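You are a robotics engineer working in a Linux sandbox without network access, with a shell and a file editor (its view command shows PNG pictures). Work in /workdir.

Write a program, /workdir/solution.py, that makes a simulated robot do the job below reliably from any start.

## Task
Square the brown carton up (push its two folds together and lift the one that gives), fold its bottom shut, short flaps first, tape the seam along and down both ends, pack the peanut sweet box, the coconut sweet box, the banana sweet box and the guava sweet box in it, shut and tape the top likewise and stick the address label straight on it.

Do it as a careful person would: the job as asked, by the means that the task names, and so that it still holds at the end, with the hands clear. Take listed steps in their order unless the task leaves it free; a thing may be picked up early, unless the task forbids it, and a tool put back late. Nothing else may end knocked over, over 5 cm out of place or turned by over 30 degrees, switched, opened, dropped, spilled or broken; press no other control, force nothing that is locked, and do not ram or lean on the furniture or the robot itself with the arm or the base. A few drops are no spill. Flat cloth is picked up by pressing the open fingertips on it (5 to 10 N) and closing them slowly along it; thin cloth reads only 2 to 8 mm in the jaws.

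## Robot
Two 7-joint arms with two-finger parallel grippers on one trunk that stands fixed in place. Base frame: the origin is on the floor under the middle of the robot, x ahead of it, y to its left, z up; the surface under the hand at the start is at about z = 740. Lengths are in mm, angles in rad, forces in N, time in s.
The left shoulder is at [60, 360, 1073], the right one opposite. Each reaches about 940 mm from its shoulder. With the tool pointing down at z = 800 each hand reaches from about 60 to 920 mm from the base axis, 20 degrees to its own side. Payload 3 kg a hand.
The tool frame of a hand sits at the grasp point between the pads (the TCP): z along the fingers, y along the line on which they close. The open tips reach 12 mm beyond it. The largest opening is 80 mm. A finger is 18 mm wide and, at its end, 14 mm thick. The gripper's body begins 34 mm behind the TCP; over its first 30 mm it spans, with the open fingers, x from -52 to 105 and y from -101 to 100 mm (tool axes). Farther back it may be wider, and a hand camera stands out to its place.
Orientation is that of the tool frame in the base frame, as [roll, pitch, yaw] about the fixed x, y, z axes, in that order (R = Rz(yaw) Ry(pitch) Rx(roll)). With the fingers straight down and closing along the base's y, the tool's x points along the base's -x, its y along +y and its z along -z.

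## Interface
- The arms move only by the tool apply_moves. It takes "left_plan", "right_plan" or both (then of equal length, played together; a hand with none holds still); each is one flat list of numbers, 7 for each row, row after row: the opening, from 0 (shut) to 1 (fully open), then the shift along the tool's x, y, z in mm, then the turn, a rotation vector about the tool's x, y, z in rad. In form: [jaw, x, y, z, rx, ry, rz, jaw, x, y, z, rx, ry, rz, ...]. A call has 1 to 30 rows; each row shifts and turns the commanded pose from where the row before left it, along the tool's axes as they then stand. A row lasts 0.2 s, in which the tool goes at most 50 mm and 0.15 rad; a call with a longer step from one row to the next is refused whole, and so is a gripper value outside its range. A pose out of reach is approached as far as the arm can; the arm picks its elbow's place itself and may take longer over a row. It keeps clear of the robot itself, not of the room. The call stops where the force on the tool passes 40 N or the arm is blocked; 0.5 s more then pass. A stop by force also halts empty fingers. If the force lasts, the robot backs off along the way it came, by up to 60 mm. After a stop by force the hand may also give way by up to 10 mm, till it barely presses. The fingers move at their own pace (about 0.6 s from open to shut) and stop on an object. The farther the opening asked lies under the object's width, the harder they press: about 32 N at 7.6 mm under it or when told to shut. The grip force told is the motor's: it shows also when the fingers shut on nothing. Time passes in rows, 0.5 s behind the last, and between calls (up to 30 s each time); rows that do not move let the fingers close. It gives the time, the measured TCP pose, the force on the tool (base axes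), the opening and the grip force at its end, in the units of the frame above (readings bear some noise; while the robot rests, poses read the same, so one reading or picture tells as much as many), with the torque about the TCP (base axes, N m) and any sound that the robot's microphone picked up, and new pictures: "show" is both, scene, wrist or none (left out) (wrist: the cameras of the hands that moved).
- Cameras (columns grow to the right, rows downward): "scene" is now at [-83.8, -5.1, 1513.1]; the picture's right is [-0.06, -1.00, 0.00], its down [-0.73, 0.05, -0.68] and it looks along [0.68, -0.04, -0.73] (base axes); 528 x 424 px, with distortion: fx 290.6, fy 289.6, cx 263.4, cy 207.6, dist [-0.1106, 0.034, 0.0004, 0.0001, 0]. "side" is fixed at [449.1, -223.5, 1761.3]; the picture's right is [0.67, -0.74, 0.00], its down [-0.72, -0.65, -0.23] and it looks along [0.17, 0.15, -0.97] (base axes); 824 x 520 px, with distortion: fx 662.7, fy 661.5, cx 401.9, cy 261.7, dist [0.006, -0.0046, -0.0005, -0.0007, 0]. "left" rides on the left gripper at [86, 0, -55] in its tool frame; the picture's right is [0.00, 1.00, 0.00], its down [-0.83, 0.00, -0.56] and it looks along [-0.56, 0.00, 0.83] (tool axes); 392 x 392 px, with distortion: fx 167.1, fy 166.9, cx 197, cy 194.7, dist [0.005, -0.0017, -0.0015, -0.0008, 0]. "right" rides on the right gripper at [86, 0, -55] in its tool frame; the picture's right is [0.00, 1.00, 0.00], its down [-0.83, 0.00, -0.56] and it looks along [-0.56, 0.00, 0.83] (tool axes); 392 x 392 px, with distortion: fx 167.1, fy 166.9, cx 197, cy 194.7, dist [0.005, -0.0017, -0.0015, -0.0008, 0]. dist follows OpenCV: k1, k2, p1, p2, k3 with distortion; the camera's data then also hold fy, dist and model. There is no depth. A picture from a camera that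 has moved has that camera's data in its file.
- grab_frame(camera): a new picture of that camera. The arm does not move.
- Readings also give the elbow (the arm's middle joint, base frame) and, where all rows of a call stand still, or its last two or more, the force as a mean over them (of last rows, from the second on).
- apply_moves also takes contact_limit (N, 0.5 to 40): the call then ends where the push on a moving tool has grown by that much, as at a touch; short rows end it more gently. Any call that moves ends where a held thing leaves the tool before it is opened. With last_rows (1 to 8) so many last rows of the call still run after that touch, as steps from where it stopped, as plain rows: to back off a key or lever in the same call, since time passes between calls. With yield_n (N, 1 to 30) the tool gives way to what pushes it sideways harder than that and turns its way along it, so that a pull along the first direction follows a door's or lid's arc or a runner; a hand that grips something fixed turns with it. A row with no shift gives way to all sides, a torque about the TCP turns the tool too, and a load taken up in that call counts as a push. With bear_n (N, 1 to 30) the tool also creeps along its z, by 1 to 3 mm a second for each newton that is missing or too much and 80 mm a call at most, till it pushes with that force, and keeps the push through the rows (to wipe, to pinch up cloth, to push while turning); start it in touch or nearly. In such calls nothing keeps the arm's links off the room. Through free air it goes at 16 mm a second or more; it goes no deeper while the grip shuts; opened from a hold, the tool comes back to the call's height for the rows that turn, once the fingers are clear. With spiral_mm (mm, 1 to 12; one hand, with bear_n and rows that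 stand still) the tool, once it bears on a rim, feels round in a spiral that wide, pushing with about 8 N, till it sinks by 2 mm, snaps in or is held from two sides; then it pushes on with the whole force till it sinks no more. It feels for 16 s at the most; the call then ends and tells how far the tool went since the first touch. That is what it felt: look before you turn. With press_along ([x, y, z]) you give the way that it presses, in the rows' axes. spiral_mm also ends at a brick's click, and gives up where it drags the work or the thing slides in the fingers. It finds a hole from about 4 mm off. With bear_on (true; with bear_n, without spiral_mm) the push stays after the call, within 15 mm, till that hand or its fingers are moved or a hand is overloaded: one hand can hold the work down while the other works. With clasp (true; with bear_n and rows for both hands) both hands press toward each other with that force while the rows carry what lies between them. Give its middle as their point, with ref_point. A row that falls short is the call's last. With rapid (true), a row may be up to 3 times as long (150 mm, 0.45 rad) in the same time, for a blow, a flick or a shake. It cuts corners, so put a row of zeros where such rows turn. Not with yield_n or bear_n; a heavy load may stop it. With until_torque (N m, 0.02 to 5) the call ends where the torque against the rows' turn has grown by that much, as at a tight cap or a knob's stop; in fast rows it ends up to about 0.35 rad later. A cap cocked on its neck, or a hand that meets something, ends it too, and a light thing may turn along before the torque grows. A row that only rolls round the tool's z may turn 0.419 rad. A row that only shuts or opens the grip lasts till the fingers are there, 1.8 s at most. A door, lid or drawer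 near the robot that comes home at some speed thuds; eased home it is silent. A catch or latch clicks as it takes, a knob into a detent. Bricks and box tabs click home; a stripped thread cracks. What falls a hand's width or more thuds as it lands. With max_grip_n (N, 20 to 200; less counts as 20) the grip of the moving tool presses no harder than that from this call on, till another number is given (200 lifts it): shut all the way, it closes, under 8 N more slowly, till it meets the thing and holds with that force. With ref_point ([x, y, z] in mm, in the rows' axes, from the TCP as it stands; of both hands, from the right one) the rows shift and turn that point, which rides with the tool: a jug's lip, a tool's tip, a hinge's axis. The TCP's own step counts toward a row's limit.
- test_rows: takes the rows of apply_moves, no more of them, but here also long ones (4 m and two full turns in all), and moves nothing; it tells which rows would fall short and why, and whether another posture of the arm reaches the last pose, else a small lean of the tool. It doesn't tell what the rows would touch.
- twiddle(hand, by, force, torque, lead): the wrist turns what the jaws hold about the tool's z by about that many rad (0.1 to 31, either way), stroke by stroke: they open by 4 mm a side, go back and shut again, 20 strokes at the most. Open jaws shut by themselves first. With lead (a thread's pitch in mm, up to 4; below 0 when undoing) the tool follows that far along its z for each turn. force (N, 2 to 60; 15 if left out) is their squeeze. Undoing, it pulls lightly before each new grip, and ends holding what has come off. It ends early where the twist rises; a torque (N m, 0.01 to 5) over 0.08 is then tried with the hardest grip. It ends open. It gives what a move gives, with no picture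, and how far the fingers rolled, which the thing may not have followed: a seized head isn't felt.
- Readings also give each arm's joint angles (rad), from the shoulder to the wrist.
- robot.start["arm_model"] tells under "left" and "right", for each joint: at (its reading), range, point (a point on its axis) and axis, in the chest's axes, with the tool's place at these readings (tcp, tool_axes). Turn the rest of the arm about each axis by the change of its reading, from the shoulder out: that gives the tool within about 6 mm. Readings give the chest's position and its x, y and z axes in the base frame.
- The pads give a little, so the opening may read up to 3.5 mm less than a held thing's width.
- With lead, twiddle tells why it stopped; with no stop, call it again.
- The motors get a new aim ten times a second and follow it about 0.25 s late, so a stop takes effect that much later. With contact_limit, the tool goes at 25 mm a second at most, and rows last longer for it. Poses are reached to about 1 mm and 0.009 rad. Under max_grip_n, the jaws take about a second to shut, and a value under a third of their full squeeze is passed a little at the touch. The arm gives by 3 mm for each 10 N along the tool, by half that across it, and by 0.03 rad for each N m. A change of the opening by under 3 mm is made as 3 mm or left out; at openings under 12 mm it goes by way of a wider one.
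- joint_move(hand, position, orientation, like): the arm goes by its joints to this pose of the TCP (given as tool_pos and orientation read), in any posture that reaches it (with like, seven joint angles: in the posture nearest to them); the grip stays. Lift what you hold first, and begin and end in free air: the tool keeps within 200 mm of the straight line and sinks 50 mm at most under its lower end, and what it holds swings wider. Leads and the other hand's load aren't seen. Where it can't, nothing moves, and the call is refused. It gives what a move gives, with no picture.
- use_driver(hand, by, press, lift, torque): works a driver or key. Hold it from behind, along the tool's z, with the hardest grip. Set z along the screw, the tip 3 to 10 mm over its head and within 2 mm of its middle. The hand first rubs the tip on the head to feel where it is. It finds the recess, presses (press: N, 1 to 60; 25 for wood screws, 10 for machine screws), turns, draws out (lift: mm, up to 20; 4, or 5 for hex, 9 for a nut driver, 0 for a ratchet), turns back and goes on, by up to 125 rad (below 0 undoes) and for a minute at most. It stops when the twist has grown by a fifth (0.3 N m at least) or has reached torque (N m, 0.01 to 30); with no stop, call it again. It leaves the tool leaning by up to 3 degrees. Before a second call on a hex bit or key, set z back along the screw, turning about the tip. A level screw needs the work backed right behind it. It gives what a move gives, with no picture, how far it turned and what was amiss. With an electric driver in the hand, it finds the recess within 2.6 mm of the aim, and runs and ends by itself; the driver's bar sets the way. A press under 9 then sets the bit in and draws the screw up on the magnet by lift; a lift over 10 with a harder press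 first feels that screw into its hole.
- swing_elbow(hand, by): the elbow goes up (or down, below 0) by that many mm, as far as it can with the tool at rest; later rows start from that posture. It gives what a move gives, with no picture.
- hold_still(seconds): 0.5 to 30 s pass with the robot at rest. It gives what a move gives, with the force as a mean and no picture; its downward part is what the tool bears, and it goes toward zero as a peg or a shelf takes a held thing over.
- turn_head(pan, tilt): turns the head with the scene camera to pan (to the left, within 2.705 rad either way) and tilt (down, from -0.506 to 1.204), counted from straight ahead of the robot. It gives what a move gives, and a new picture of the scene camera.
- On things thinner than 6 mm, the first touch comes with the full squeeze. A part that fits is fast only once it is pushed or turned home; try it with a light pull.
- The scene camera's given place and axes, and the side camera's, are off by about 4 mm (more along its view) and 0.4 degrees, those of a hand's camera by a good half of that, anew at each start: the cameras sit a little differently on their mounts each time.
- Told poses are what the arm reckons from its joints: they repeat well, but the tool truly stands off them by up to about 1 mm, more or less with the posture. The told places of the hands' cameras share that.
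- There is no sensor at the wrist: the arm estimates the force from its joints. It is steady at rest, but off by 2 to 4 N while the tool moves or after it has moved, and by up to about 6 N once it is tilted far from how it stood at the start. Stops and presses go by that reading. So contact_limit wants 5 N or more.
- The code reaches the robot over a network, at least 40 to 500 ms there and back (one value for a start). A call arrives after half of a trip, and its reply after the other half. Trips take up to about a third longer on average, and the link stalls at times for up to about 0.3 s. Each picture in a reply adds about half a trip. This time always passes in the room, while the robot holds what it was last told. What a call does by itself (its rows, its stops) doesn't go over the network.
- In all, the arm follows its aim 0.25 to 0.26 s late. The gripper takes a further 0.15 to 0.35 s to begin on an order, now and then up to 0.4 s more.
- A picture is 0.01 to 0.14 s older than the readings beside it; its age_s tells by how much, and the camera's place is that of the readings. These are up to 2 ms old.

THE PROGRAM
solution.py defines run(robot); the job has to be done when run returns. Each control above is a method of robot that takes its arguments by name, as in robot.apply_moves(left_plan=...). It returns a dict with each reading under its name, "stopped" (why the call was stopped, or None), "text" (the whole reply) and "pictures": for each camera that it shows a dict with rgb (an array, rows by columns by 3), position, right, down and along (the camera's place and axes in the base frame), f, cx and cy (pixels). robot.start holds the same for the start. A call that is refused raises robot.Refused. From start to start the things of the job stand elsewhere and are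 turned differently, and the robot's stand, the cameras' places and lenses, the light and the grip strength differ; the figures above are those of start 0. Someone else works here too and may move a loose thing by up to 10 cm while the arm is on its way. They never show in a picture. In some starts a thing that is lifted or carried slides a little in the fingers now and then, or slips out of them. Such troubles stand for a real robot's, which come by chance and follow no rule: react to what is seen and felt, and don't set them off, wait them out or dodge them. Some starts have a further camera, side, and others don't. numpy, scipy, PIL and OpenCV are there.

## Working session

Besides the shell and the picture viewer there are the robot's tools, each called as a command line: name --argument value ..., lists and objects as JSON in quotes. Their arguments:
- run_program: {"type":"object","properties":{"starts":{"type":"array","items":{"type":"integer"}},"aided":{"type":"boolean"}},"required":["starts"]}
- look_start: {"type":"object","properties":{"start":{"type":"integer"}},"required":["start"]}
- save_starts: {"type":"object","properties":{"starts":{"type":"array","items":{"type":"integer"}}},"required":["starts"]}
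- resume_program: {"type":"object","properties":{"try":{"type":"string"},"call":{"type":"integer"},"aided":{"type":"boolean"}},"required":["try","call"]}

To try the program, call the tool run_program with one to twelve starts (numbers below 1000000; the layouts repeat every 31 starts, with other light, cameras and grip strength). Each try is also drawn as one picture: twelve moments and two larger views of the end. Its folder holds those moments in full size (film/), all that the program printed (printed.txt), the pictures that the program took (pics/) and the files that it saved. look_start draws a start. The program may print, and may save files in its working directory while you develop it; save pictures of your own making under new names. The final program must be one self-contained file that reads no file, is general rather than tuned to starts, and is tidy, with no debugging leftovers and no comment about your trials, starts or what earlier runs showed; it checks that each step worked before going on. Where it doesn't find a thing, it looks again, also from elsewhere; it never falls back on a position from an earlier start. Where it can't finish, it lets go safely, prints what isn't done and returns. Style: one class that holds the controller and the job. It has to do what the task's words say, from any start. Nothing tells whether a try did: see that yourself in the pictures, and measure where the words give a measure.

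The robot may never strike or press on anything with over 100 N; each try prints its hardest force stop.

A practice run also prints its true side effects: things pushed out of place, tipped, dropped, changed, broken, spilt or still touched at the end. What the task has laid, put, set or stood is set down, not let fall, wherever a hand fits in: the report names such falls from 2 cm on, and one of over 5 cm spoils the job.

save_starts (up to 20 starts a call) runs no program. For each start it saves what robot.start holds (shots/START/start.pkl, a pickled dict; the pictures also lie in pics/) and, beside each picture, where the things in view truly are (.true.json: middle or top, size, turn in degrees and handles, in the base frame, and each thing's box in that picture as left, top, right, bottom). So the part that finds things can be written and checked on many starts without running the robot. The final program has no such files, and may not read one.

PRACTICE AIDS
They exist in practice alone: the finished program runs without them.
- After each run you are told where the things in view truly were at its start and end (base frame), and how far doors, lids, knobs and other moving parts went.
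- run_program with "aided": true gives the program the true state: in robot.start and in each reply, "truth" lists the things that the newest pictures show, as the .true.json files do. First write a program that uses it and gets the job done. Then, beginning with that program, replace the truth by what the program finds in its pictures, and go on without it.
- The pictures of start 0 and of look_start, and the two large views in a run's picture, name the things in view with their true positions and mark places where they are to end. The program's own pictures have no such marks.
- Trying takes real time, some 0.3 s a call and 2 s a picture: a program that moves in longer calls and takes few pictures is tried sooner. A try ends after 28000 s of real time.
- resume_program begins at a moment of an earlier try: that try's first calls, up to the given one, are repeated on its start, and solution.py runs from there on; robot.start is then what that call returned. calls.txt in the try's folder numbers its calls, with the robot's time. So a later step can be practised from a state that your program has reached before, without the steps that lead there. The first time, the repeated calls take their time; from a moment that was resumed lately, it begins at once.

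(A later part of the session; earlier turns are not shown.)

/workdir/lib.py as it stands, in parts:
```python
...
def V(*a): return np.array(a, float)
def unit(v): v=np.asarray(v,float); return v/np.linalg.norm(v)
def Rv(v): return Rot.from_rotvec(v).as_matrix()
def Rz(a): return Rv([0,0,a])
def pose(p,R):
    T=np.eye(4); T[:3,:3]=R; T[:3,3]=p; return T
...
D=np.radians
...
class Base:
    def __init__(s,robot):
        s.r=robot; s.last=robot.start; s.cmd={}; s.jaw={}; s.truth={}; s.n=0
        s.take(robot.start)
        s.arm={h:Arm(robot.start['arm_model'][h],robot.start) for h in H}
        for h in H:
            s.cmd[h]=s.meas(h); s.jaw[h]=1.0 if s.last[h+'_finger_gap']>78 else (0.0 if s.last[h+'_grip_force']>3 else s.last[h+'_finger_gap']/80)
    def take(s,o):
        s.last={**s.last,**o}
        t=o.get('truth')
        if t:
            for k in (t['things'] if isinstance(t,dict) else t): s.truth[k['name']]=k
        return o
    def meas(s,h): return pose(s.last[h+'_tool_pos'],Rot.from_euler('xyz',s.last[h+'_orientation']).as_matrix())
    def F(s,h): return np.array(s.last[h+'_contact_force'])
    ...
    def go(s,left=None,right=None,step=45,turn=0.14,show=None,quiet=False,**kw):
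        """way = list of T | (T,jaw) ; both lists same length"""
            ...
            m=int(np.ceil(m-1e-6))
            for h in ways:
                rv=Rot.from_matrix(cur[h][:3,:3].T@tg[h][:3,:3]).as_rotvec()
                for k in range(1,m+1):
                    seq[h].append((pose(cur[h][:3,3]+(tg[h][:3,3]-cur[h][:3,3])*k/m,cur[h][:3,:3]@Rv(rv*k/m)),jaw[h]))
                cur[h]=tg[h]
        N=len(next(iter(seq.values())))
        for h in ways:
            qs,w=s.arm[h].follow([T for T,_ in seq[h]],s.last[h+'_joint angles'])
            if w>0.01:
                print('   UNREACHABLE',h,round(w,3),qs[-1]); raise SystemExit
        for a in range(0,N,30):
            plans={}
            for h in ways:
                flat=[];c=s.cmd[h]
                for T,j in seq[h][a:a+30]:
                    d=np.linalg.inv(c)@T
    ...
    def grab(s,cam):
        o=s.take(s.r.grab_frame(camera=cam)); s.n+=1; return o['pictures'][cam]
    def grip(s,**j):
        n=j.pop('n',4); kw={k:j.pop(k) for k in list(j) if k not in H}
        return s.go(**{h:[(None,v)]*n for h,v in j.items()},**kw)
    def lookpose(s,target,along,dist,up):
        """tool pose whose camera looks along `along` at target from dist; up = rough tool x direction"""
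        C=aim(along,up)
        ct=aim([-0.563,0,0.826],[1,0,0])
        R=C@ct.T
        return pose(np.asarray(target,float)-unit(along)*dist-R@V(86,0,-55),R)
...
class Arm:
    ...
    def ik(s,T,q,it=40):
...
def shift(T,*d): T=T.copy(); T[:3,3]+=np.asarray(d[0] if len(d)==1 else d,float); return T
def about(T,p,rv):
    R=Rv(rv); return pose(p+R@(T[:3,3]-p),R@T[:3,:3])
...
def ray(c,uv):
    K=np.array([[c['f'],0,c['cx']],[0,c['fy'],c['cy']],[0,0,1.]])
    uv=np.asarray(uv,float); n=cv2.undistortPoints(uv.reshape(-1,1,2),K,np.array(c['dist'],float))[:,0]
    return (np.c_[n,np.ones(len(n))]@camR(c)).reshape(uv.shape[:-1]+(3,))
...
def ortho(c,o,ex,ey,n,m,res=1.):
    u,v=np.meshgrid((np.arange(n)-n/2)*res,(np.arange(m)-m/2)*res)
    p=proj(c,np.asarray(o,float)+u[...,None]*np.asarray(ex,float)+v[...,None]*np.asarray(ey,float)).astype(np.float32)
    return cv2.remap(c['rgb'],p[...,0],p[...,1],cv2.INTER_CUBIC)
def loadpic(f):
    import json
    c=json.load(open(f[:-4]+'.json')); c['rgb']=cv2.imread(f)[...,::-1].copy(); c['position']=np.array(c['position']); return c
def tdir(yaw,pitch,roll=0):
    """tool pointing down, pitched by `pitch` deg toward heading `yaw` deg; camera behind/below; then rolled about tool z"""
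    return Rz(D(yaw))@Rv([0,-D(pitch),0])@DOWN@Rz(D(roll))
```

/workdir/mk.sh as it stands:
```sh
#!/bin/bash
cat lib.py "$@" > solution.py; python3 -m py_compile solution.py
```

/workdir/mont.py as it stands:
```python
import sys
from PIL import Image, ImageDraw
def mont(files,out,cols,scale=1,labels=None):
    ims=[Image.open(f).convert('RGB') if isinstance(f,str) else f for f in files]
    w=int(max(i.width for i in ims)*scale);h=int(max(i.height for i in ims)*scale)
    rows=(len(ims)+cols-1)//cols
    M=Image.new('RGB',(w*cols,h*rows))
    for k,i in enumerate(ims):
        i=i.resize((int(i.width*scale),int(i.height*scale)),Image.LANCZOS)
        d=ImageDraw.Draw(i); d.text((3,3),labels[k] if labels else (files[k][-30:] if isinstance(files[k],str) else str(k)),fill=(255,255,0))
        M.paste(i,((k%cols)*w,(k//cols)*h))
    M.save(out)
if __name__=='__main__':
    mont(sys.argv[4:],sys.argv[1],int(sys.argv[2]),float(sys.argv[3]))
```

View /workdir/v/a.png

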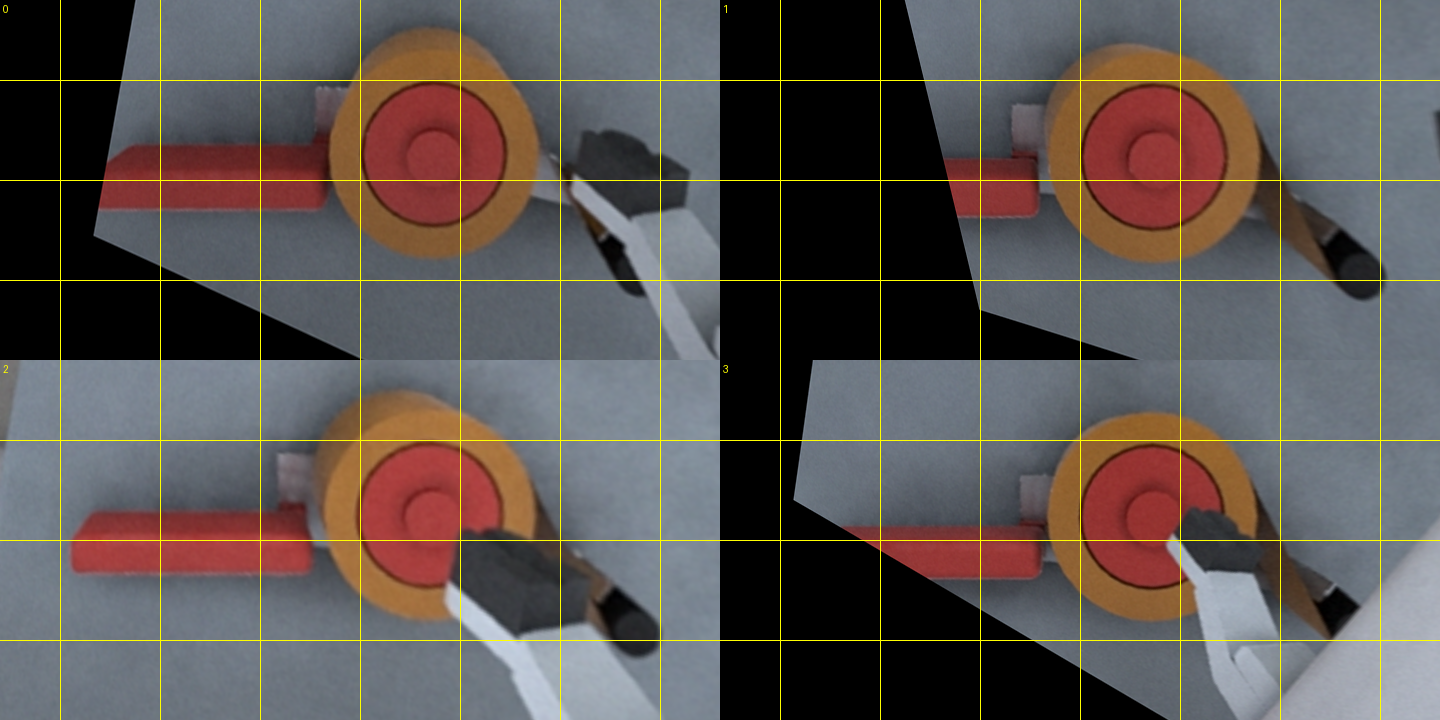

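```bash
cd /workdir; cat > exp/e2.py <<'E'

def run(robot):
    s=Base(robot)
    G=pose([714,-566,769],Rz(D(10)))
    P=lambda *a:(G@V(*a,1))[:3]
    T=pose(P(-85,-12,0),tdir(10,0))
    s.go(right=shift(T,0,0,150),show='wrist')
    s.go(right=[shift(T,0,0,20),T],step=25)
    s.grip(right=0,show='wrist')
    rel=np.linalg.inv(G)@T
    s.go(right=shift(T,0,0,200),show='wrist')
    # present
    G2=pose([600,-80,950],Rz(D(80)))
    s.go(right=G2@rel)
    head=(G2@V(90,-10,0,1))[:3]
    s.go(left=s.lookpose(head,[0.1,-1,-1],190,[-1,0,-0.5]),show='wrist')
    s.go(left=s.lookpose(head,[0.0,-1,-0.2],190,[0,0,-1]),show='wrist')
    s.grab('scene');s.grab('side')
    for ang in (-45,-90):
        G3=about(G2,G2[:3,3],G2[:3,0]*D(ang))
        s.go(right=G3@rel); s.grab('left');s.grab('scene');s.grab('side')
E
cat > dry.py <<'E'
import pickle,sys,numpy as np,json,glob
from lib import *
class Dry:
    class Refused(Exception): pass
    def __init__(s,n):
        s.start=pickle.load(open(f'shots/{n}/start.pkl','rb')); T={}
        for f in glob.glob(f'shots/{n}/pics/*.true.json'):
            for t in json.load(open(f))['things']: T[t['name']]=t
        s.start['truth']=list(T.values()); s.o=dict(s.start)
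        s.arm={h:Arm(s.start['arm_model'][h],s.start) for h in H}
        s.T={h:pose(s.o[h+'_tool_pos'],Rot.from_euler('xyz',s.o[h+'_orientation']).as_matrix()) for h in H}
    def put(s,h):
        s.o[h+'_tool_pos']=s.T[h][:3,3].tolist(); s.o[h+'_orientation']=Rot.from_matrix(s.T[h][:3,:3]).as_euler('xyz').tolist()
    def apply_moves(s,**k):
        for h in H:
            if h+'_plan' in k:
                for r in np.reshape(k[h+'_plan'],(-1,7)):
                    s.T[h]=s.T[h]@pose(r[1:4],Rv(r[4:])); s.o[h+'_joint angles']=s.arm[h].ik(s.T[h],s.o[h+'_joint angles'])[0]
                s.put(h)
        return dict(s.o)
    def joint_move(s,hand,position,orientation,like=None):
        s.T[hand]=pose(position,Rot.from_euler('xyz',orientation).as_matrix())
        q,n=s.arm[hand].ik(s.T[hand],like if like is not None else s.o[hand+'_joint angles'],200); s.o[hand+'_joint angles']=q; s.put(hand); return dict(s.o)
    def __getattr__(s,n): return lambda **k: dict(s.o)
if __name__=='__main__':
    import solution; solution.run(Dry(int(sys.argv[1])))
E
./mk.sh exp/e2.py; python3 dry.py 2
```

```text
  #1 t=0 r p=[ 632.4 -592.6  919. ] err=[-0. -0. -0.] rot=0.0 F=[0. 0. 0.] gap=79.9 g=0.1 q=[-0.27  0.39 -0.12  1.95  0.07  0.8  -0.6 ]
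  #2 t=0 r p=[ 632.4 -592.6  769. ] err=[-0. -0. -0.] rot=0.0 F=[0. 0. 0.] gap=79.9 g=0.1 q=[-0.29  0.69 -0.09  1.92  0.11  0.54 -0.63]
  #3 t=0 r p=[ 632.4 -592.6  769. ] err=[-0. -0. -0.] rot=0.0 F=[0. 0. 0.] gap=79.9 g=0.1 q=[-0.29  0.69 -0.09  1.92  0.11  0.54 -0.63]
  #4 t=0 r p=[ 632.4 -592.6  969. ] err=[-0. -0. -0.] rot=0.0 F=[0. 0. 0.] gap=79.9 g=0.1 q=[-0.26  0.32 -0.13  1.92  0.05  0.91 -0.6 ]
  #5 t=0 r p=[ 597.1 -165.8  950. ] err=[-0. -0. -0.] rot=0.0 F=[0. 0. 0.] gap=79.9 g=0.1 q=[ 0.1   0.23  0.25  2.12 -0.08  0.81 -1.  ]
  #6 t=0 l p=[ 656.5   67.3 1028.9] err=[-0. -0.  0.] rot=0.0 F=[0. 0. 0.] gap=79.9 g=0.0 q=[ 0.1   0.64  0.25  1.33  0.5   1.56 -0.31]
  #7 t=0 l p=[ 625.5   93.3 1008.2] err=[ 0. -0.  0.] rot=0.0 F=[0. 0. 0.] gap=79.9 g=0.0 q=[-0.12  0.27  0.44  2.03  0.9   0.84 -1.89]
  #10 t=0 r p=[ 593.6 -165.2  958.5] err=[-0. -0. -0.] rot=0.0 F=[0. 0. 0.] gap=79.9 g=0.1 q=[ 0.36  0.12 -0.03  2.34 -1.66  0.35  0.47]
  #14 t=0 r p=[ 585.2 -163.7  962. ] err=[-0. -0. -0.] rot=0.0 F=[0. 0. 0.] gap=79.9 g=0.1 q=[ 0.53  0.22  0.05  2.51 -2.35  1.28  1.27]
```

run_program --starts '[2]' --aided true

```text
start 2: the program ran to its end; ended at 23 s after 17 calls; force stops 0; side effects: parcel gun is still touched; picture: runs/004_start2/film.png
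truly, at the start (base frame, mm): brown carton middle [669.0, -178.0, 742.0], turned -99.0 degrees; peanut sweet box middle [563.0, 56.0, 759.0], turned -23.0 degrees; brown carton inside top [625.0, -171.0, 818.0], turned -99.0 degrees; coconut sweet box middle [578.0, 203.0, 757.0], turned 140.0 degrees; banana sweet box middle [695.0, 19.0, 755.0], turned -178.0 degrees; guava sweet box middle [686.0, 258.0, 758.0], turned -164.0 degrees; address label middle [813.0, 110.0, 815.0], turned -90.0 degrees; brown carton back wall middle [645.0, -326.0, 751.0], turned to 178.0 degrees (shut 90.0, open 0.0); brown carton back bottom flap middle [557.0, -312.0, 751.0], turned to 0.0 degrees (shut 90.0, open 0.0); brown carton front bottom flap middle [581.0, -164.0, 742.0], turned to 0.0 degrees (shut 90.0, open 0.0); brown carton back top flap middle [732.0, -340.0, 751.0], turned to 0.0 degrees (shut 90.0, open 0.0); brown carton left wall middle [673.0, -148.0, 748.0], turned to 2.0 degrees (shut 90.0, open 0.0); brown carton left bottom flap middle [590.0, -135.0, 748.0], turned to 0.0 degrees (shut 90.0, open 0.0); brown carton front top flap middle [756.0, -192.0, 742.0], turned to 0.0 degrees (shut 90.0, open 0.0); brown carton left top flap middle [757.0, -162.0, 748.0], turned to 0.0 degrees (shut 90.0, open 0.0); red tape gun middle [714.0, -566.0, 769.0], turned 10.0 degrees
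truly, at the end (base frame, mm): brown carton middle [669.0, -178.0, 742.0], turned -99.0 degrees; peanut sweet box middle [563.0, 56.0, 759.0], turned -23.0 degrees; brown carton inside top [625.0, -171.0, 818.0], turned -99.0 degrees; coconut sweet box middle [578.0, 203.0, 757.0], turned 140.0 degrees; banana sweet box middle [695.0, 19.0, 755.0], turned -178.0 degrees; guava sweet box middle [686.0, 258.0, 758.0], turned -164.0 degrees; address label middle [813.0, 110.0, 815.0], turned -90.0 degrees; red tape gun middle [657.0, -113.0, 942.0], turned 37.0 degrees; brown carton left bottom flap middle [590.0, -135.0, 748.0], turned to 0.0 degrees (shut 90.0, open 0.0); brown carton front bottom flap middle [581.0, -164.0, 742.0], turned to 0.0 degrees (shut 90.0, open 0.0); brown carton left wall middle [673.0, -148.0, 748.0], turned to 2.0 degrees (shut 90.0, open 0.0); brown carton back bottom flap middle [557.0, -312.0, 751.0], turned to 0.0 degrees (shut 90.0, open 0.0); brown carton back wall middle [645.0, -326.0, 751.0], turned to 178.0 degrees (shut 90.0, open 0.0); brown carton left top flap middle [757.0, -162.0, 748.0], turned to 0.0 degrees (shut 90.0, open 0.0); brown carton front top flap middle [756.0, -192.0, 742.0], turned to 0.0 degrees (shut 90.0, open 0.0); brown carton back top flap middle [732.0, -340.0, 751.0], turned to 0.0 degrees (shut 90.0, open 0.0)
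truly, parts that move: brown carton back wall turns from 90 (shut) to 0 (open) degrees: 178 at the start, 178 to 178 on the way, 178 at the end; brown carton back bottom flap turns from 90 (shut) to 0 (open) degrees: 0 at the start, 0 to 0 on the way, 0 at the end; brown carton front bottom flap turns from 90 (shut) to 0 (open) degrees: 0 at the start, 0 to 0 on the way, 0 at the end; brown carton back top flap turns from 90 (shut) to 0 (open) degrees: 0 at the start, 0 to 0 on the way, 0 at the end; brown carton left wall turns from 90 (shut) to 0 (open) degrees: 2 at the start, 2 to 2 on the way, 2 at the end; brown carton left bottom flap turns from 90 (shut) to 0 (open) degrees: 0 at the start, 0 to 0 on the way, 0 at the end; brown carton front top flap turns from 90 (shut) to 0 (open) degrees: 0 at the start, 0 to 0 on the way, 0 at the end; brown carton left top flap turns from 90 (shut) to 0 (open) degrees: 0 at the start, 0 to 0 on the way, 0 at the end
  #1 t=2 r p=[ 632.2 -593.1  919.5] err=[-0.2 -0.5  0.5] rot=0.1 F=[-0.2  0.1 -0.1] gap=79.9 g=0.1 q=[-0.27  0.39 -0.12  1.95  0.06  0.8  -0.61]
  #2 t=5 r p=[ 632.6 -592.7  768.8] err=[ 0.2 -0.1 -0.2] rot=0.1 F=[-0.4 -0.6  0.8] gap=79.9 g=0.0 q=[-0.3   0.69 -0.08  1.92  0.1   0.53 -0.63]
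  #3 t=7 r p=[ 632.5 -593.   768.7] err=[ 0.1 -0.4 -0.3] rot=0.3 F=[ 0.  -1.2  0.9] gap=22.1 g=24.4 q=[-0.3   0.69 -0.08  1.92  0.11  0.53 -0.63]
  #4 t=9 r p=[ 632.3 -592.   969.2] err=[-0.1  0.6  0.2] rot=0.5 F=[ 0.1 -0.4 -4.4] gap=22.1 g=24.3 q=[-0.27  0.32 -0.12  1.91  0.04  0.92 -0.58]
  #5 t=11 r p=[ 596.6 -165.4  949.6] err=[-0.5  0.4 -0.4] rot=0.6 F=[-0.2 -0.4 -3.3] gap=22.1 g=24.5 q=[ 0.09  0.22  0.26  2.13 -0.09  0.79 -0.99]
  #6 t=14 l p=[ 656.4   67.  1029.1] err=[-0.1 -0.3  0.2] rot=0.2 F=[0.2 1.6 1.6] gap=79.9 g=0.1 q=[ 0.09  0.64  0.26  1.33  0.5   1.56 -0.31]
  #7 t=17 l p=[ 625.5   93.3 1008.2] err=[0. 0. 0.] rot=0.2 F=[2.7 0.7 1. ] gap=79.9 g=0.1 q=[-0.13  0.26  0.46  2.03  0.89  0.83 -1.88]
  #10 t=19 r p=[ 593.8 -165.3  957.2] err=[ 0.2 -0.1 -1.3] rot=0.6 F=[-1.2 -1.5 -3.8] gap=22.1 g=24.3 q=[ 0.32  0.12  0.    2.34 -1.65  0.35  0.44]
  #14 t=22 r p=[ 585.7 -162.8  960.9] err=[ 0.5  0.9 -1.1] rot=0.5 F=[-2.7 -3.7 -3. ] gap=22.1 g=23.7 q=[ 0.48  0.22  0.1   2.51 -2.35  1.28  1.26]
```

```bash
cd /workdir; ls runs/004_start2/pics/*.png; python3 mont.py v/a.png 3 1.4 $(ls runs/004_start2/pics/*_{left,right}.png | grep -v 000_ | grep -v 001_|sort)
```

```text
runs/004_start2/pics/000_left.png
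runs/004_start2/pics/000_right.png
runs/004_start2/pics/000_scene.png
runs/004_start2/pics/000_side.png
runs/004_start2/pics/001_right.png
runs/004_start2/pics/003_right.png
runs/004_start2/pics/005_right.png
runs/004_start2/pics/007_left.png
runs/004_start2/pics/009_left.png
runs/004_start2/pics/010_scene.png
runs/004_start2/pics/011_side.png
runs/004_start2/pics/013_left.png
runs/004_start2/pics/014_scene.png
runs/004_start2/pics/015_side.png
runs/004_start2/pics/017_left.png
runs/004_start2/pics/018_scene.png
runs/004_start2/pics/019_side.png
```

View /workdir/v/a.png

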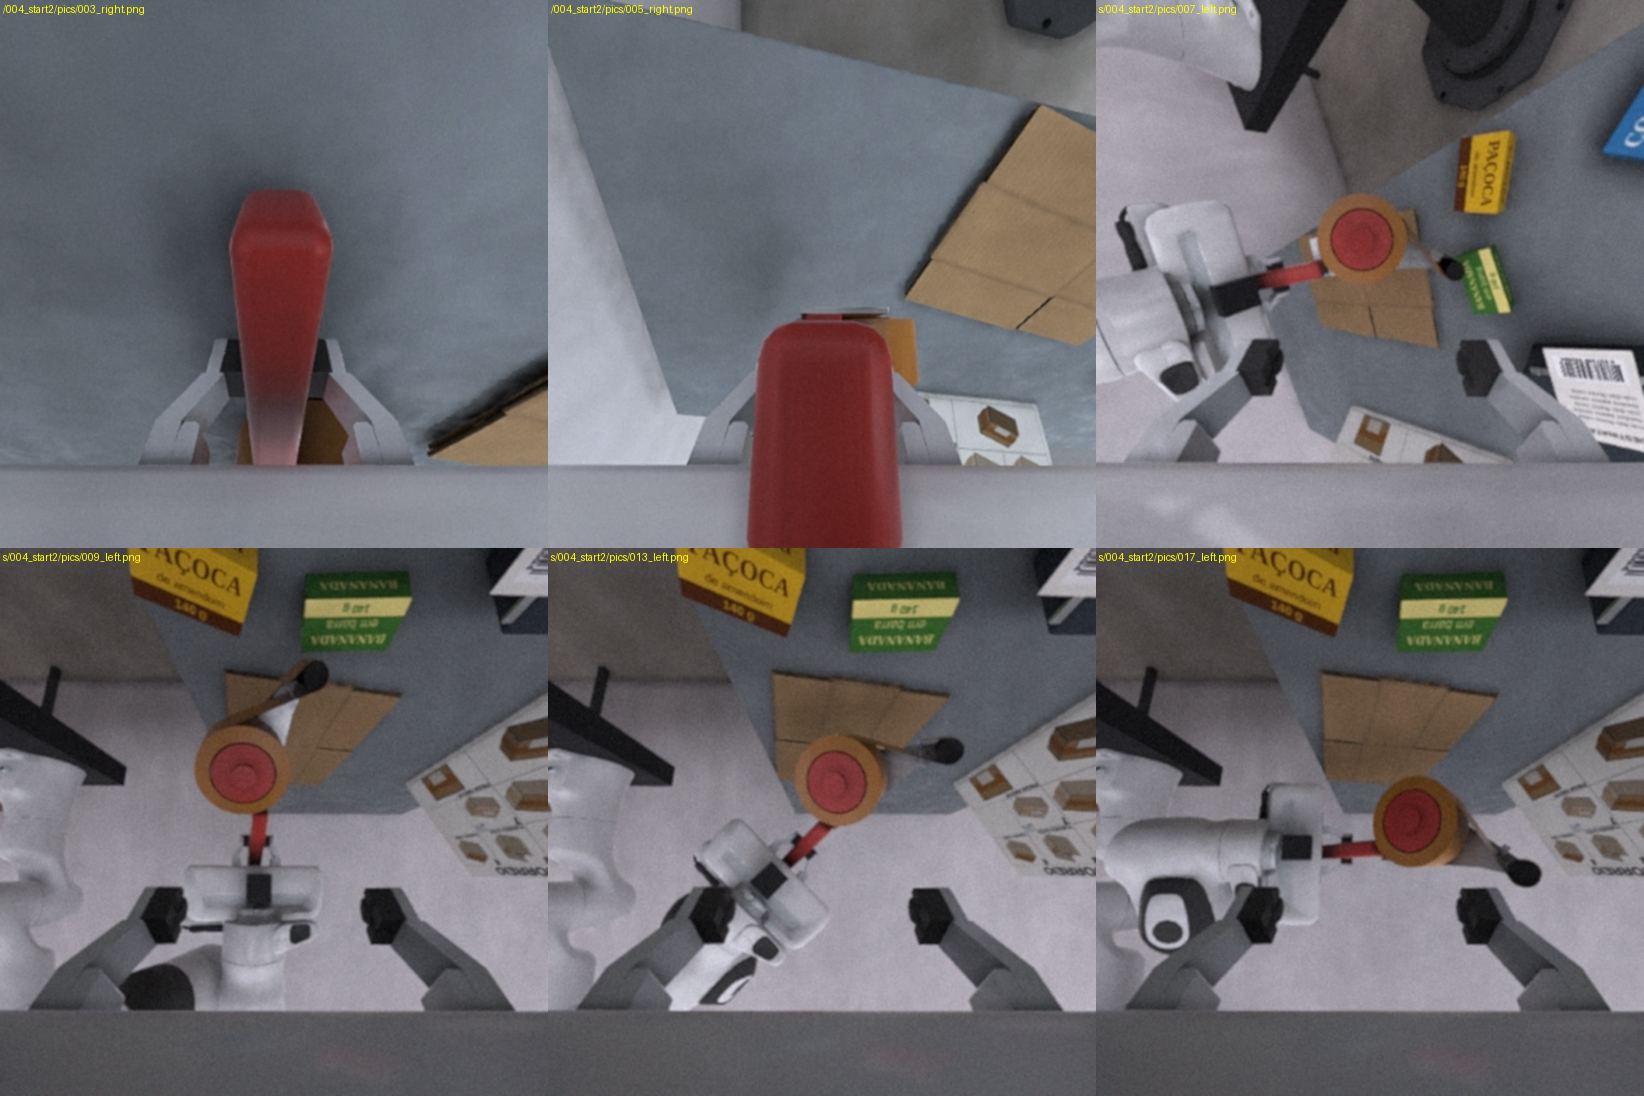

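```bash
cd /workdir; cat >> lib.py <<'E'

HANDPTS=np.array([[x,y,z] for x in(-32,32) for y in(-102,-50,0,50,102) for z in(-34,-100)]+[[x,y,z] for x in(60,105) for y in(-22,22) for z in(-34,-75)]+[[x,y,12] for x in(-9,9) for y in(-54,54)]+[[50*np.cos(a),50*np.sin(a),z] for a in np.arange(0,6.2,.8) for z in(-110,-180,-250)],float)
def handpts(T): return HANDPTS@T[:3,:3].T+T[:3,3]
E
cat > exp/e3.py <<'E'

def run(robot):
    s=Base(robot)
    G=pose([614,-566,769],Rz(D(10)))
    P=lambda *a:(G@V(*a,1))[:3]
    def view(tg,yaw,pitch,roll,dist):
        R=tdir(10+yaw,pitch,roll); d=R@unit([-0.2,0,1])
        T=pose(tg-d*dist-R@V(86,0,-55),R)
        pts=(handpts(T)-G[:3,3])@G[:3,:3]
        over=(abs(pts[:,0])<180)&(abs(pts[:,1])<90)
        lift=max(0,(36-pts[over,2]).max() if over.any() else 0,(-20-pts[:,2]).max()); print('lift',lift)
        T=shift(T,0,0,lift)
        s.go(right=[shift(s.cmd['right'],0,0,70),shift(T,0,0,70),T],show='wrist')
    tip=P(125,-35,0)
    view(tip,0,0,0,95)
    view(tip,-90,45,0,110)
    view(tip,-45,45,0,110)
    view(tip,45,45,0,110)
    view(tip,90,45,0,110)
    view(P(-20,20,0),45,45,0,120)
E
./mk.sh exp/e3.py; python3 dry.py 22
```

```text
lift 0
  #1 t=0 r p=[ 809.5 -567.1  807.2] err=[-0.  0.  0.] rot=0.0 F=[0. 0. 0.] gap=80.0 g=0.0 q=[-0.24  1.1  -0.06  1.02  0.06  1.02 -0.47]
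lift 3.2672496626867087
  #2 t=0 r p=[ 744.6 -586.8  855.2] err=[-0. -0.  0.] rot=0.0 F=[0. 0. 0.] gap=80.0 g=0.0 q=[ 0.55  1.05 -0.92  1.72 -0.04  0.47  1.46]
lift 3.2672496626867087
  #3 t=0 r p=[ 749.9 -583.5  855.2] err=[-0. -0.  0.] rot=0.0 F=[0. 0. 0.] gap=80.0 g=0.0 q=[ 0.22  0.84 -0.62  1.92 -0.27 -0.25  0.84]
lift 3.2672496626867087
  #4 t=0 r p=[ 747.9 -572.1  855.2] err=[-0. -0.  0.] rot=0.0 F=[0. 0. 0.] gap=80.0 g=0.0 q=[-1.36  1.48  1.29  1.57 -0.74  0.82 -1.17]
lift 0
  #5 t=0 r p=[ 741.8 -570.7  851.9] err=[-0. -0.  0.] rot=0.0 F=[0. 0. 0.] gap=80.0 g=0.0 q=[-0.87  1.52  1.25  0.71 -0.56  1.71 -1.96]
lift 0
  #6 t=0 r p=[ 590.7 -549.9  857.5] err=[-0. -0.  0.] rot=0.0 F=[0. 0. 0.] gap=80.0 g=0.0 q=[-1.76  1.19  1.21  2.2  -0.57  0.56 -1.27]
```

run_program --starts '[22]'

```text
start 22: the program ran to its end; ended at 19 s after 6 calls; force stops 0; side effects: none; picture: runs/005_start22/film.png
truly, at the start (base frame, mm): brown carton middle [556.0, -105.0, 742.0], turned -90.0 degrees; peanut sweet box middle [448.0, 73.0, 759.0], turned -55.0 degrees; brown carton inside top [512.0, -105.0, 818.0], turned -90.0 degrees; coconut sweet box middle [478.0, 246.0, 757.0], turned -126.0 degrees; banana sweet box middle [556.0, 143.0, 755.0], turned -169.0 degrees; guava sweet box middle [770.0, 1.0, 758.0], turned 15.0 degrees; address label middle [713.0, 110.0, 815.0], turned -90.0 degrees; brown carton back top flap middle [644.0, -256.0, 751.0], turned to 0.0 degrees (shut 90.0, open 0.0); brown carton back wall middle [555.0, -255.0, 751.0], turned to 178.0 degrees (shut 90.0, open 0.0); label feeder middle [746.0, 110.0, 777.0], turned -90.0 degrees; brown carton back bottom flap middle [466.0, -255.0, 751.0], turned to 0.0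 degrees (shut 90.0, open 0.0); brown carton front top flap middle [645.0, -106.0, 742.0], turned to 0.0 degrees (shut 90.0, open 0.0); brown carton left top flap middle [641.0, -76.0, 748.0], turned to 0.0 degrees (shut 90.0, open 0.0); brown carton left wall middle [556.0, -75.0, 748.0], turned to 2.0 degrees (shut 90.0, open 0.0); brown carton front bottom flap middle [467.0, -105.0, 742.0], turned to 0.0 degrees (shut 90.0, open 0.0); red tape gun middle [614.0, -566.0, 769.0], turned 10.0 degrees
truly, at the end (base frame, mm): brown carton middle [556.0, -105.0, 742.0], turned -90.0 degrees; peanut sweet box middle [448.0, 73.0, 759.0], turned -55.0 degrees; brown carton inside top [512.0, -105.0, 818.0], turned -90.0 degrees; coconut sweet box middle [478.0, 246.0, 757.0], turned -126.0 degrees; banana sweet box middle [556.0, 143.0, 755.0], turned -169.0 degrees; guava sweet box middle [770.0, 1.0, 758.0], turned 15.0 degrees; address label middle [713.0, 110.0, 815.0], turned -90.0 degrees; red tape gun middle [614.0, -566.0, 769.0], turned 10.0 degrees; label feeder middle [746.0, 110.0, 777.0], turned -90.0 degrees; brown carton right wall middle [555.0, -286.0, 744.0], turned to 2.0 degrees (shut 90.0, open 0.0); brown carton right top flap middle [640.0, -286.0, 744.0], turned to -0.0 degrees (shut 90.0, open 0.0); brown carton right bottom flap middle [470.0, -285.0, 744.0], turned to -0.0 degrees (shut 90.0, open 0.0); brown carton back wall middle [555.0, -255.0, 751.0], turned to 178.0 degrees (shut 90.0, open 0.0); brown carton back top flap middle [644.0, -256.0, 751.0], turned to 0.0 degrees (shut 90.0, open 0.0); brown carton back bottom flap middle [466.0, -255.0, 751.0], turned to 0.0 degrees (shut 90.0, open 0.0); brown carton left top flap middle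 [641.0, -76.0, 748.0], turned to 0.0 degrees (shut 90.0, open 0.0)
truly, parts that move: brown carton back top flap turns from 90 (shut) to 0 (open) degrees: 0 at the start, 0 to 0 on the way, 0 at the end; brown carton back wall turns from 90 (shut) to 0 (open) degrees: 178 at the start, 178 to 178 on the way, 178 at the end; brown carton back bottom flap turns from 90 (shut) to 0 (open) degrees: 0 at the start, 0 to 0 on the way, 0 at the end; brown carton front top flap turns from 90 (shut) to 0 (open) degrees: 0 at the start, 0 to 0 on the way, 0 at the end; brown carton left top flap turns from 90 (shut) to 0 (open) degrees: 0 at the start, 0 to 0 on the way, 0 at the end; brown carton left wall turns from 90 (shut) to 0 (open) degrees: 2 at the start, 2 to 2 on the way, 2 at the end; brown carton front bottom flap turns from 90 (shut) to 0 (open) degrees: 0 at the start, 0 to 0 on the way, 0 at the end; brown carton left bottom flap turns from 90 (shut) to 0 (open) degrees: 0 at the start, 0 to 0 on the way, 0 at the end
lift 0
  #1 t=3 r p=[ 809.4 -567.   806.8] err=[-0.1  0.1 -0.4] rot=0.1 F=[-0.8  0.6 -0.4] gap=80.0 g=0.0 q=[-0.24  1.1  -0.04  1.02  0.05  1.03 -0.46]
lift 3.2672496626867087
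  #2 t=7 r p=[ 744.7 -586.5  855.1] err=[ 0.1  0.3 -0.1] rot=0.2 F=[0.8 2.1 1.6] gap=80.0 g=0.1 q=[ 0.54  1.04 -0.91  1.72 -0.06  0.47  1.48]
lift 3.2672496626867087
  #3 t=10 r p=[ 749.4 -582.8  855.4] err=[-0.5  0.7  0.2] rot=0.4 F=[-0.3  0.2  0.3] gap=80.0 g=0.0 q=[ 0.23  0.85 -0.64  1.92 -0.3  -0.25  0.88]
lift 3.2672496626867087
  #4 t=14 r p=[ 747.3 -571.7  854.5] err=[-0.6  0.4 -0.7] rot=0.3 F=[-1.1 -0.2 -1.6] gap=80.0 g=0.1 q=[-1.36  1.47  1.27  1.57 -0.71  0.81 -1.18]
lift 0
  #5 t=16 r p=[ 741.1 -570.6  851.9] err=[-0.7  0.1 -0. ] rot=0.2 F=[-0.5  0.2 -0.8] gap=80.0 g=0.0 q=[-0.88  1.53  1.28  0.72 -0.6   1.71 -1.94]
lift 0
  #6 t=19 r p=[ 590.6 -548.7  857.1] err=[-0.1  1.2 -0.4] rot=0.2 F=[-0.4 -0.3 -1.3] gap=80.0 g=0.1 q=[-1.81  1.35  1.26  2.18 -0.82  0.66 -1.11]
```

```bash
cd /workdir; d=$(ls -d runs/* | tail -1); python3 mont.py v/a.png 3 1.5 $(ls $d/pics/*_right.png | grep -v 000_|sort)
```

```text
(no output)
```

View /workdir/v/a.png

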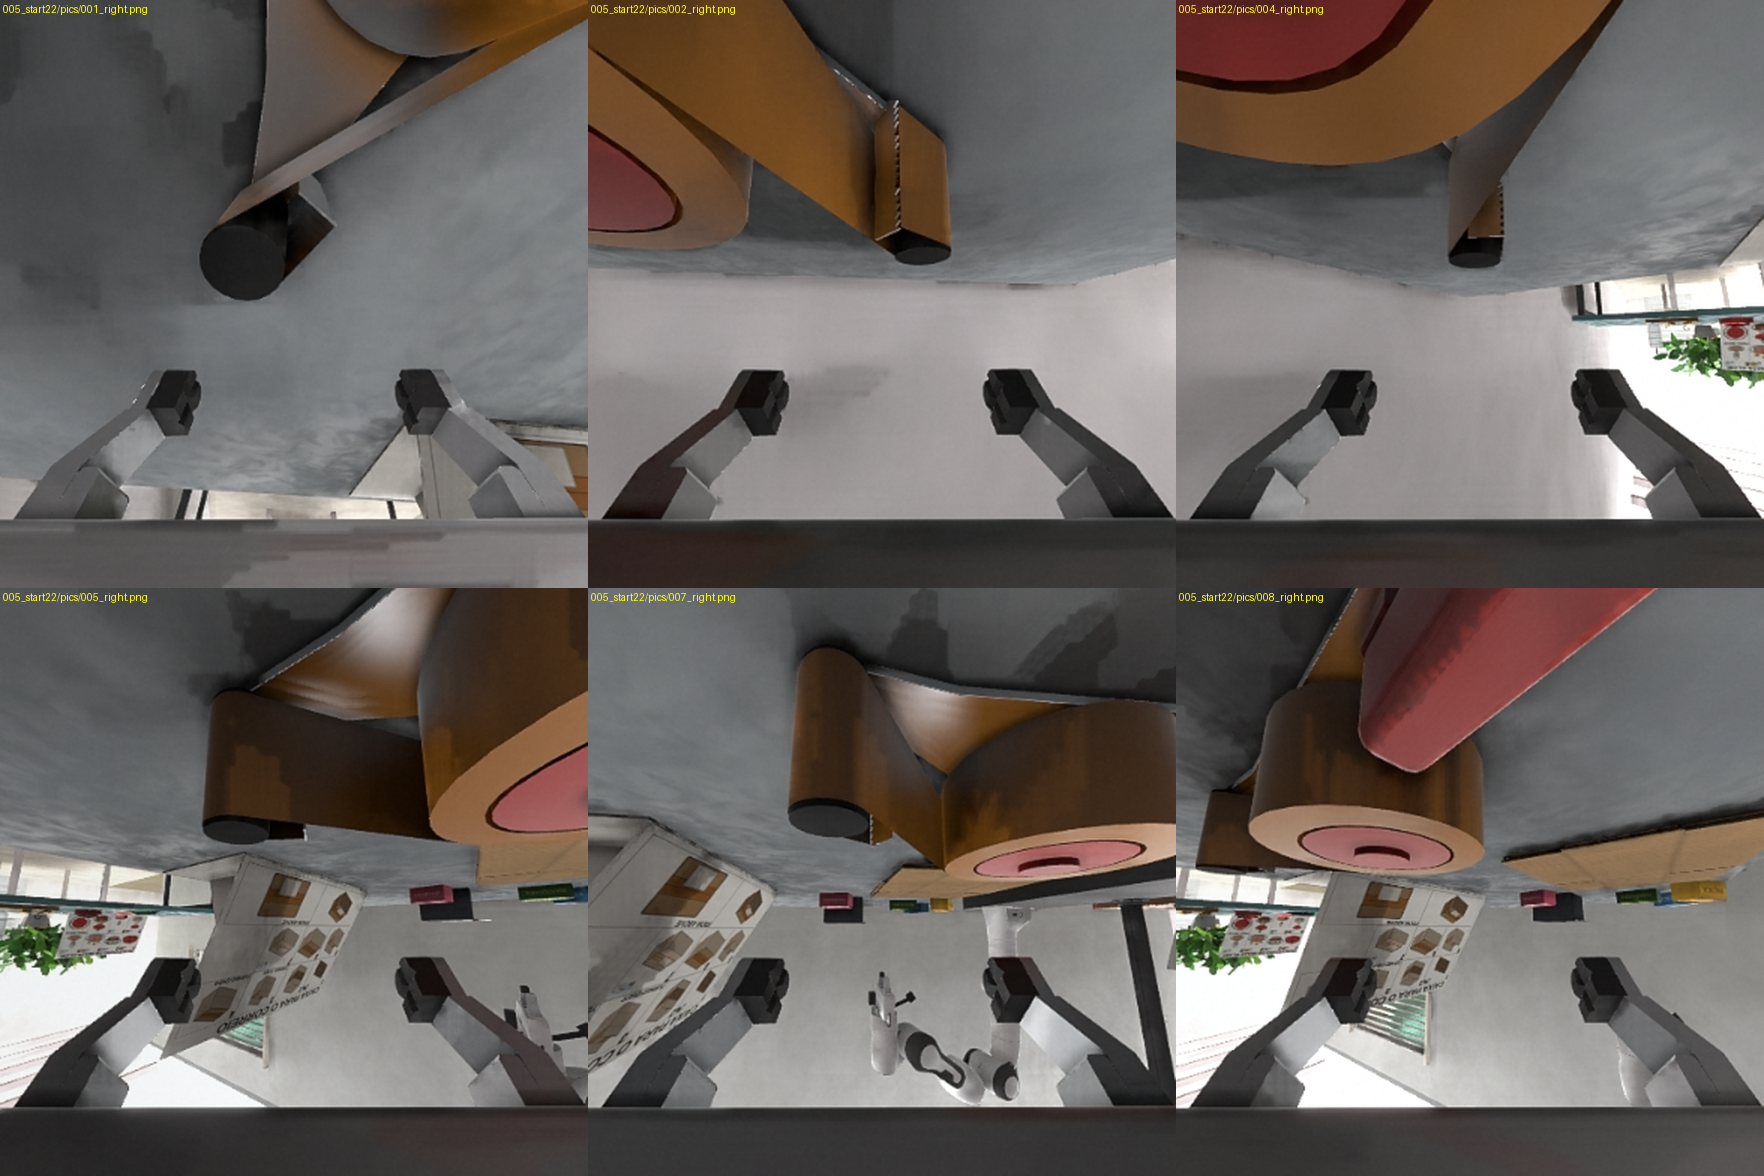

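```bash
cd /workdir; python3 - <<'E'
from lib import *
from PIL import Image, ImageDraw
G=pose([614,-566,769],Rz(D(10)));Gi=np.linalg.inv(G)
pic={k:loadpic(f'runs/005_start22/pics/00{k}_right.png') for k in(1,2,4,5,7,8)}
def tri(obs):
    A=np.zeros((3,3));b=np.zeros(3)
    for k,uv in obs:
        d=unit(ray(pic[k],uv));M=np.eye(3)-np.outer(d,d);A+=M;b+=M@pic[k]['position']
    p=np.linalg.solve(A,b);return (Gi@np.r_[p,1])[:3]
f=lambda x,y,c,r:((x-588*c)/1.5,(y-588*r)/1.5)
print('roller top',tri([(1,f(243,262,0,0)),(2,f(922,256,1,0)),(4,f(1475,260,2,0)),(5,f(236,831,0,1)),(7,f(829,822,1,1))]))
print('blade tip top',tri([(1,f(335,226,0,0)),(2,f(898,231,1,0)),(4,f(1503,237,2,0)),(5,f(306,838,0,1))]))
print('blade base top',tri([(1,f(297,186,0,0)),(2,f(876,240,1,0)),(4,f(1468,238,2,0))]))
c=pic[1];a=D(10);ex=V(np.cos(a),np.sin(a),0);ey=V(np.sin(a),-np.cos(a),0)
im=Image.fromarray(ortho(c,(G@V(120,-30,26,1))[:3],ex,ey,800,800,.125));d=ImageDraw.Draw(im)
for u in range(-50,51,10): d.line([(400+8*u,0),(400+8*u,800)],fill=(90,90,0)); d.line([(0,400+8*u),(800,400+8*u)],fill=(90,90,0)); d.text((402+8*u,0),str(120+u)); d.text((0,402+8*u),str(-30-u))
im.save('v/a.png')
E
```

```text
roller top [141.37  -49.545  27.425]
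blade tip top [129.605 -23.595  27.1  ]
blade base top [121.245 -33.749  27.002]
```

View /workdir/v/a.png

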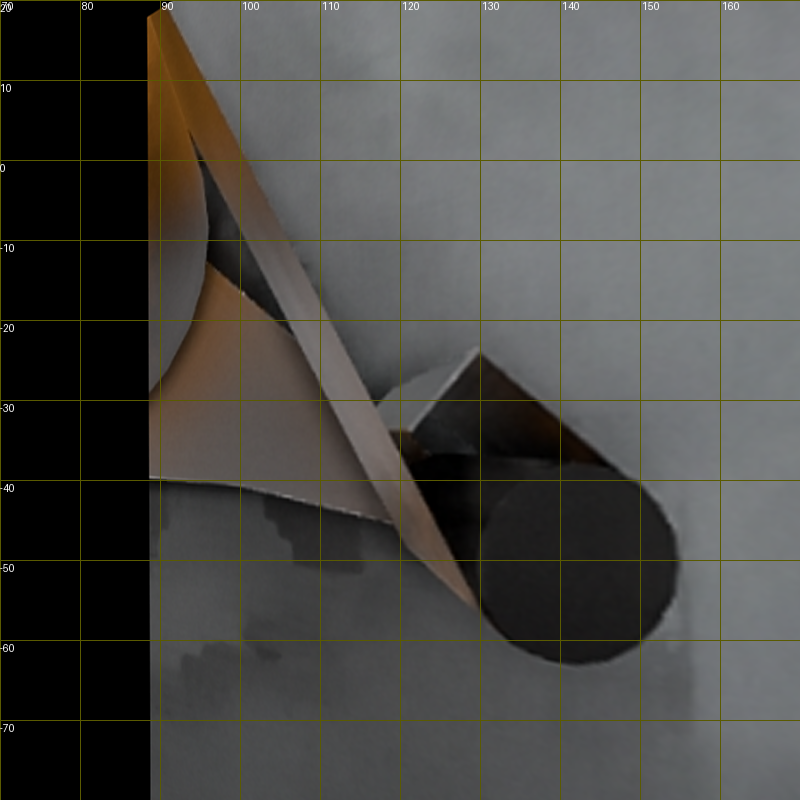

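```bash
cd /workdir
cat >> lib.py <<'E'

def state(s,tag='',cam='side'):
    s.truth={}; s.grab(cam); t=s.truth; c=t.get('brown carton',{})
    sh=lambda n:''.join(w[0] if w not in('back','bottom') else {'back':'k','bottom':'B'}[w] for w in n.split()[2:])
    i=t.get('brown carton inside',{})
    print(' ==',tag,c.get('centre'),c.get('yaw'),c.get('tilt'),'in',i.get('top'),' '.join(f"{sh(n)}={v['now']:.0f}" for n,v in sorted(t.items()) if 'now' in v))
E
cat > exp/e4.py <<'E'

def run(robot):
    s=Base(robot)
    C=pose([556,-105,740],Rz(D(-90)))
    P=lambda *a:(C@V(*a,1))[:3]
    def tip(x,z,hd,pitch):
        R=tdir(-90+hd,pitch); return pose(P(x,0,z)-R@V(-9,0,12),R)
    L=lambda x,p=0:tip(x,2+18*np.sin(D(p)),0,p)
    Rr=lambda x,z,p=0:tip(x,z,180,p)
    s.go(left=[(shift(L(-120),0,0,120),.75),shift(L(-120),0,0,20)],right=[(shift(Rr(335,2),0,0,120),.75),shift(Rr(335,2),0,0,20)])
    s.go(left=[L(-120),L(-45)],right=[Rr(335,2)]*2,step=12)
    state(s,'pushed')
    C=shift(C,0,-61,0)
    def arc(th,back=0):
        th=D(th); return Rr(106+150*np.cos(th)+2*np.sin(th)+back,max(2,150*np.sin(th)-14))
    s.go(left=L(-106,15),right=arc(0,4),step=5)
    for b in (2,0,-2,-4,-6):
        s.go(right=arc(0,b),step=2)
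    state(s,'pressed')
    for th in (20,30,45,60):
        s.go(right=[arc(t) for t in np.arange(th-5,th+1,5)],step=8); state(s,th)
    s.go(right=[arc(t) for t in np.arange(60,19,-5)],step=12); state(s,'back')
    s.go(right=[arc(t) for t in np.arange(20,91,5)],step=12); state(s,'90')
    s.go(right=[arc(t) for t in np.arange(90,29,-5)],step=12); state(s,'back')
    s.take(robot.hold_still(seconds=10)); state(s,'later')
E
./mk.sh exp/e4.py; python3 dry.py 22 | cut -c1-200 | awk 'NR<4||NR>22'
```

```text
  #1 t=0 l p=[556.  24. 774.] err=[-0. -0.  0.] rot=0.0 F=[0. 0. 0.] gap=80.0 g=0.1 q=[ 0.33  0.66  0.26  1.99 -0.32  0.53 -0.76]
  #1 t=0 r p=[ 556. -449.  774.] err=[-0. -0. -0.] rot=0.0 F=[0. 0. 0.] gap=80.0 g=0.0 q=[-0.18  0.46  0.01  2.35 -0.01  0.33 -1.74]
  #2 t=0 l p=[556. -51. 754.] err=[-0. -0.  0.] rot=0.0 F=[0. 0. 0.] gap=80.0 g=0.1 q=[ 0.45  0.8   0.25  1.79 -0.32  0.59 -0.68]
 == back [556.0, -105.0, 742.0] -90.0 0 in [512.0, -105.0, 818.0] kBf=0 ktf=0 kw=178 fBf=0 ftf=0 ltf=0 lw=2
  #21 t=0 r p=[ 556. -283.  888.] err=[-0. -0. -0.] rot=0.0 F=[0. 0. 0.] gap=80.0 g=0.0 q=[ 0.06  0.17  0.09  2.39 -0.03  0.58 -1.4 ]
 == 90 [556.0, -105.0, 742.0] -90.0 0 in [512.0, -105.0, 818.0] kBf=0 ktf=0 kw=178 fBf=0 ftf=0 ltf=0 lw=2
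  #23 t=0 r p=[ 556.  -411.9  813. ] err=[-0. -0. -0.] rot=0.0 F=[0. 0. 0.] gap=80.0 g=0.0 q=[-0.11  0.35  0.01  2.39 -0.01  0.4  -1.67]
 == back [556.0, -105.0, 742.0] -90.0 0 in [512.0, -105.0, 818.0] kBf=0 ktf=0 kw=178 fBf=0 ftf=0 ltf=0 lw=2
 == later [556.0, -105.0, 742.0] -90.0 0 in [512.0, -105.0, 818.0] kBf=0 ktf=0 kw=178 fBf=0 ftf=0 ltf=0 lw=2
```

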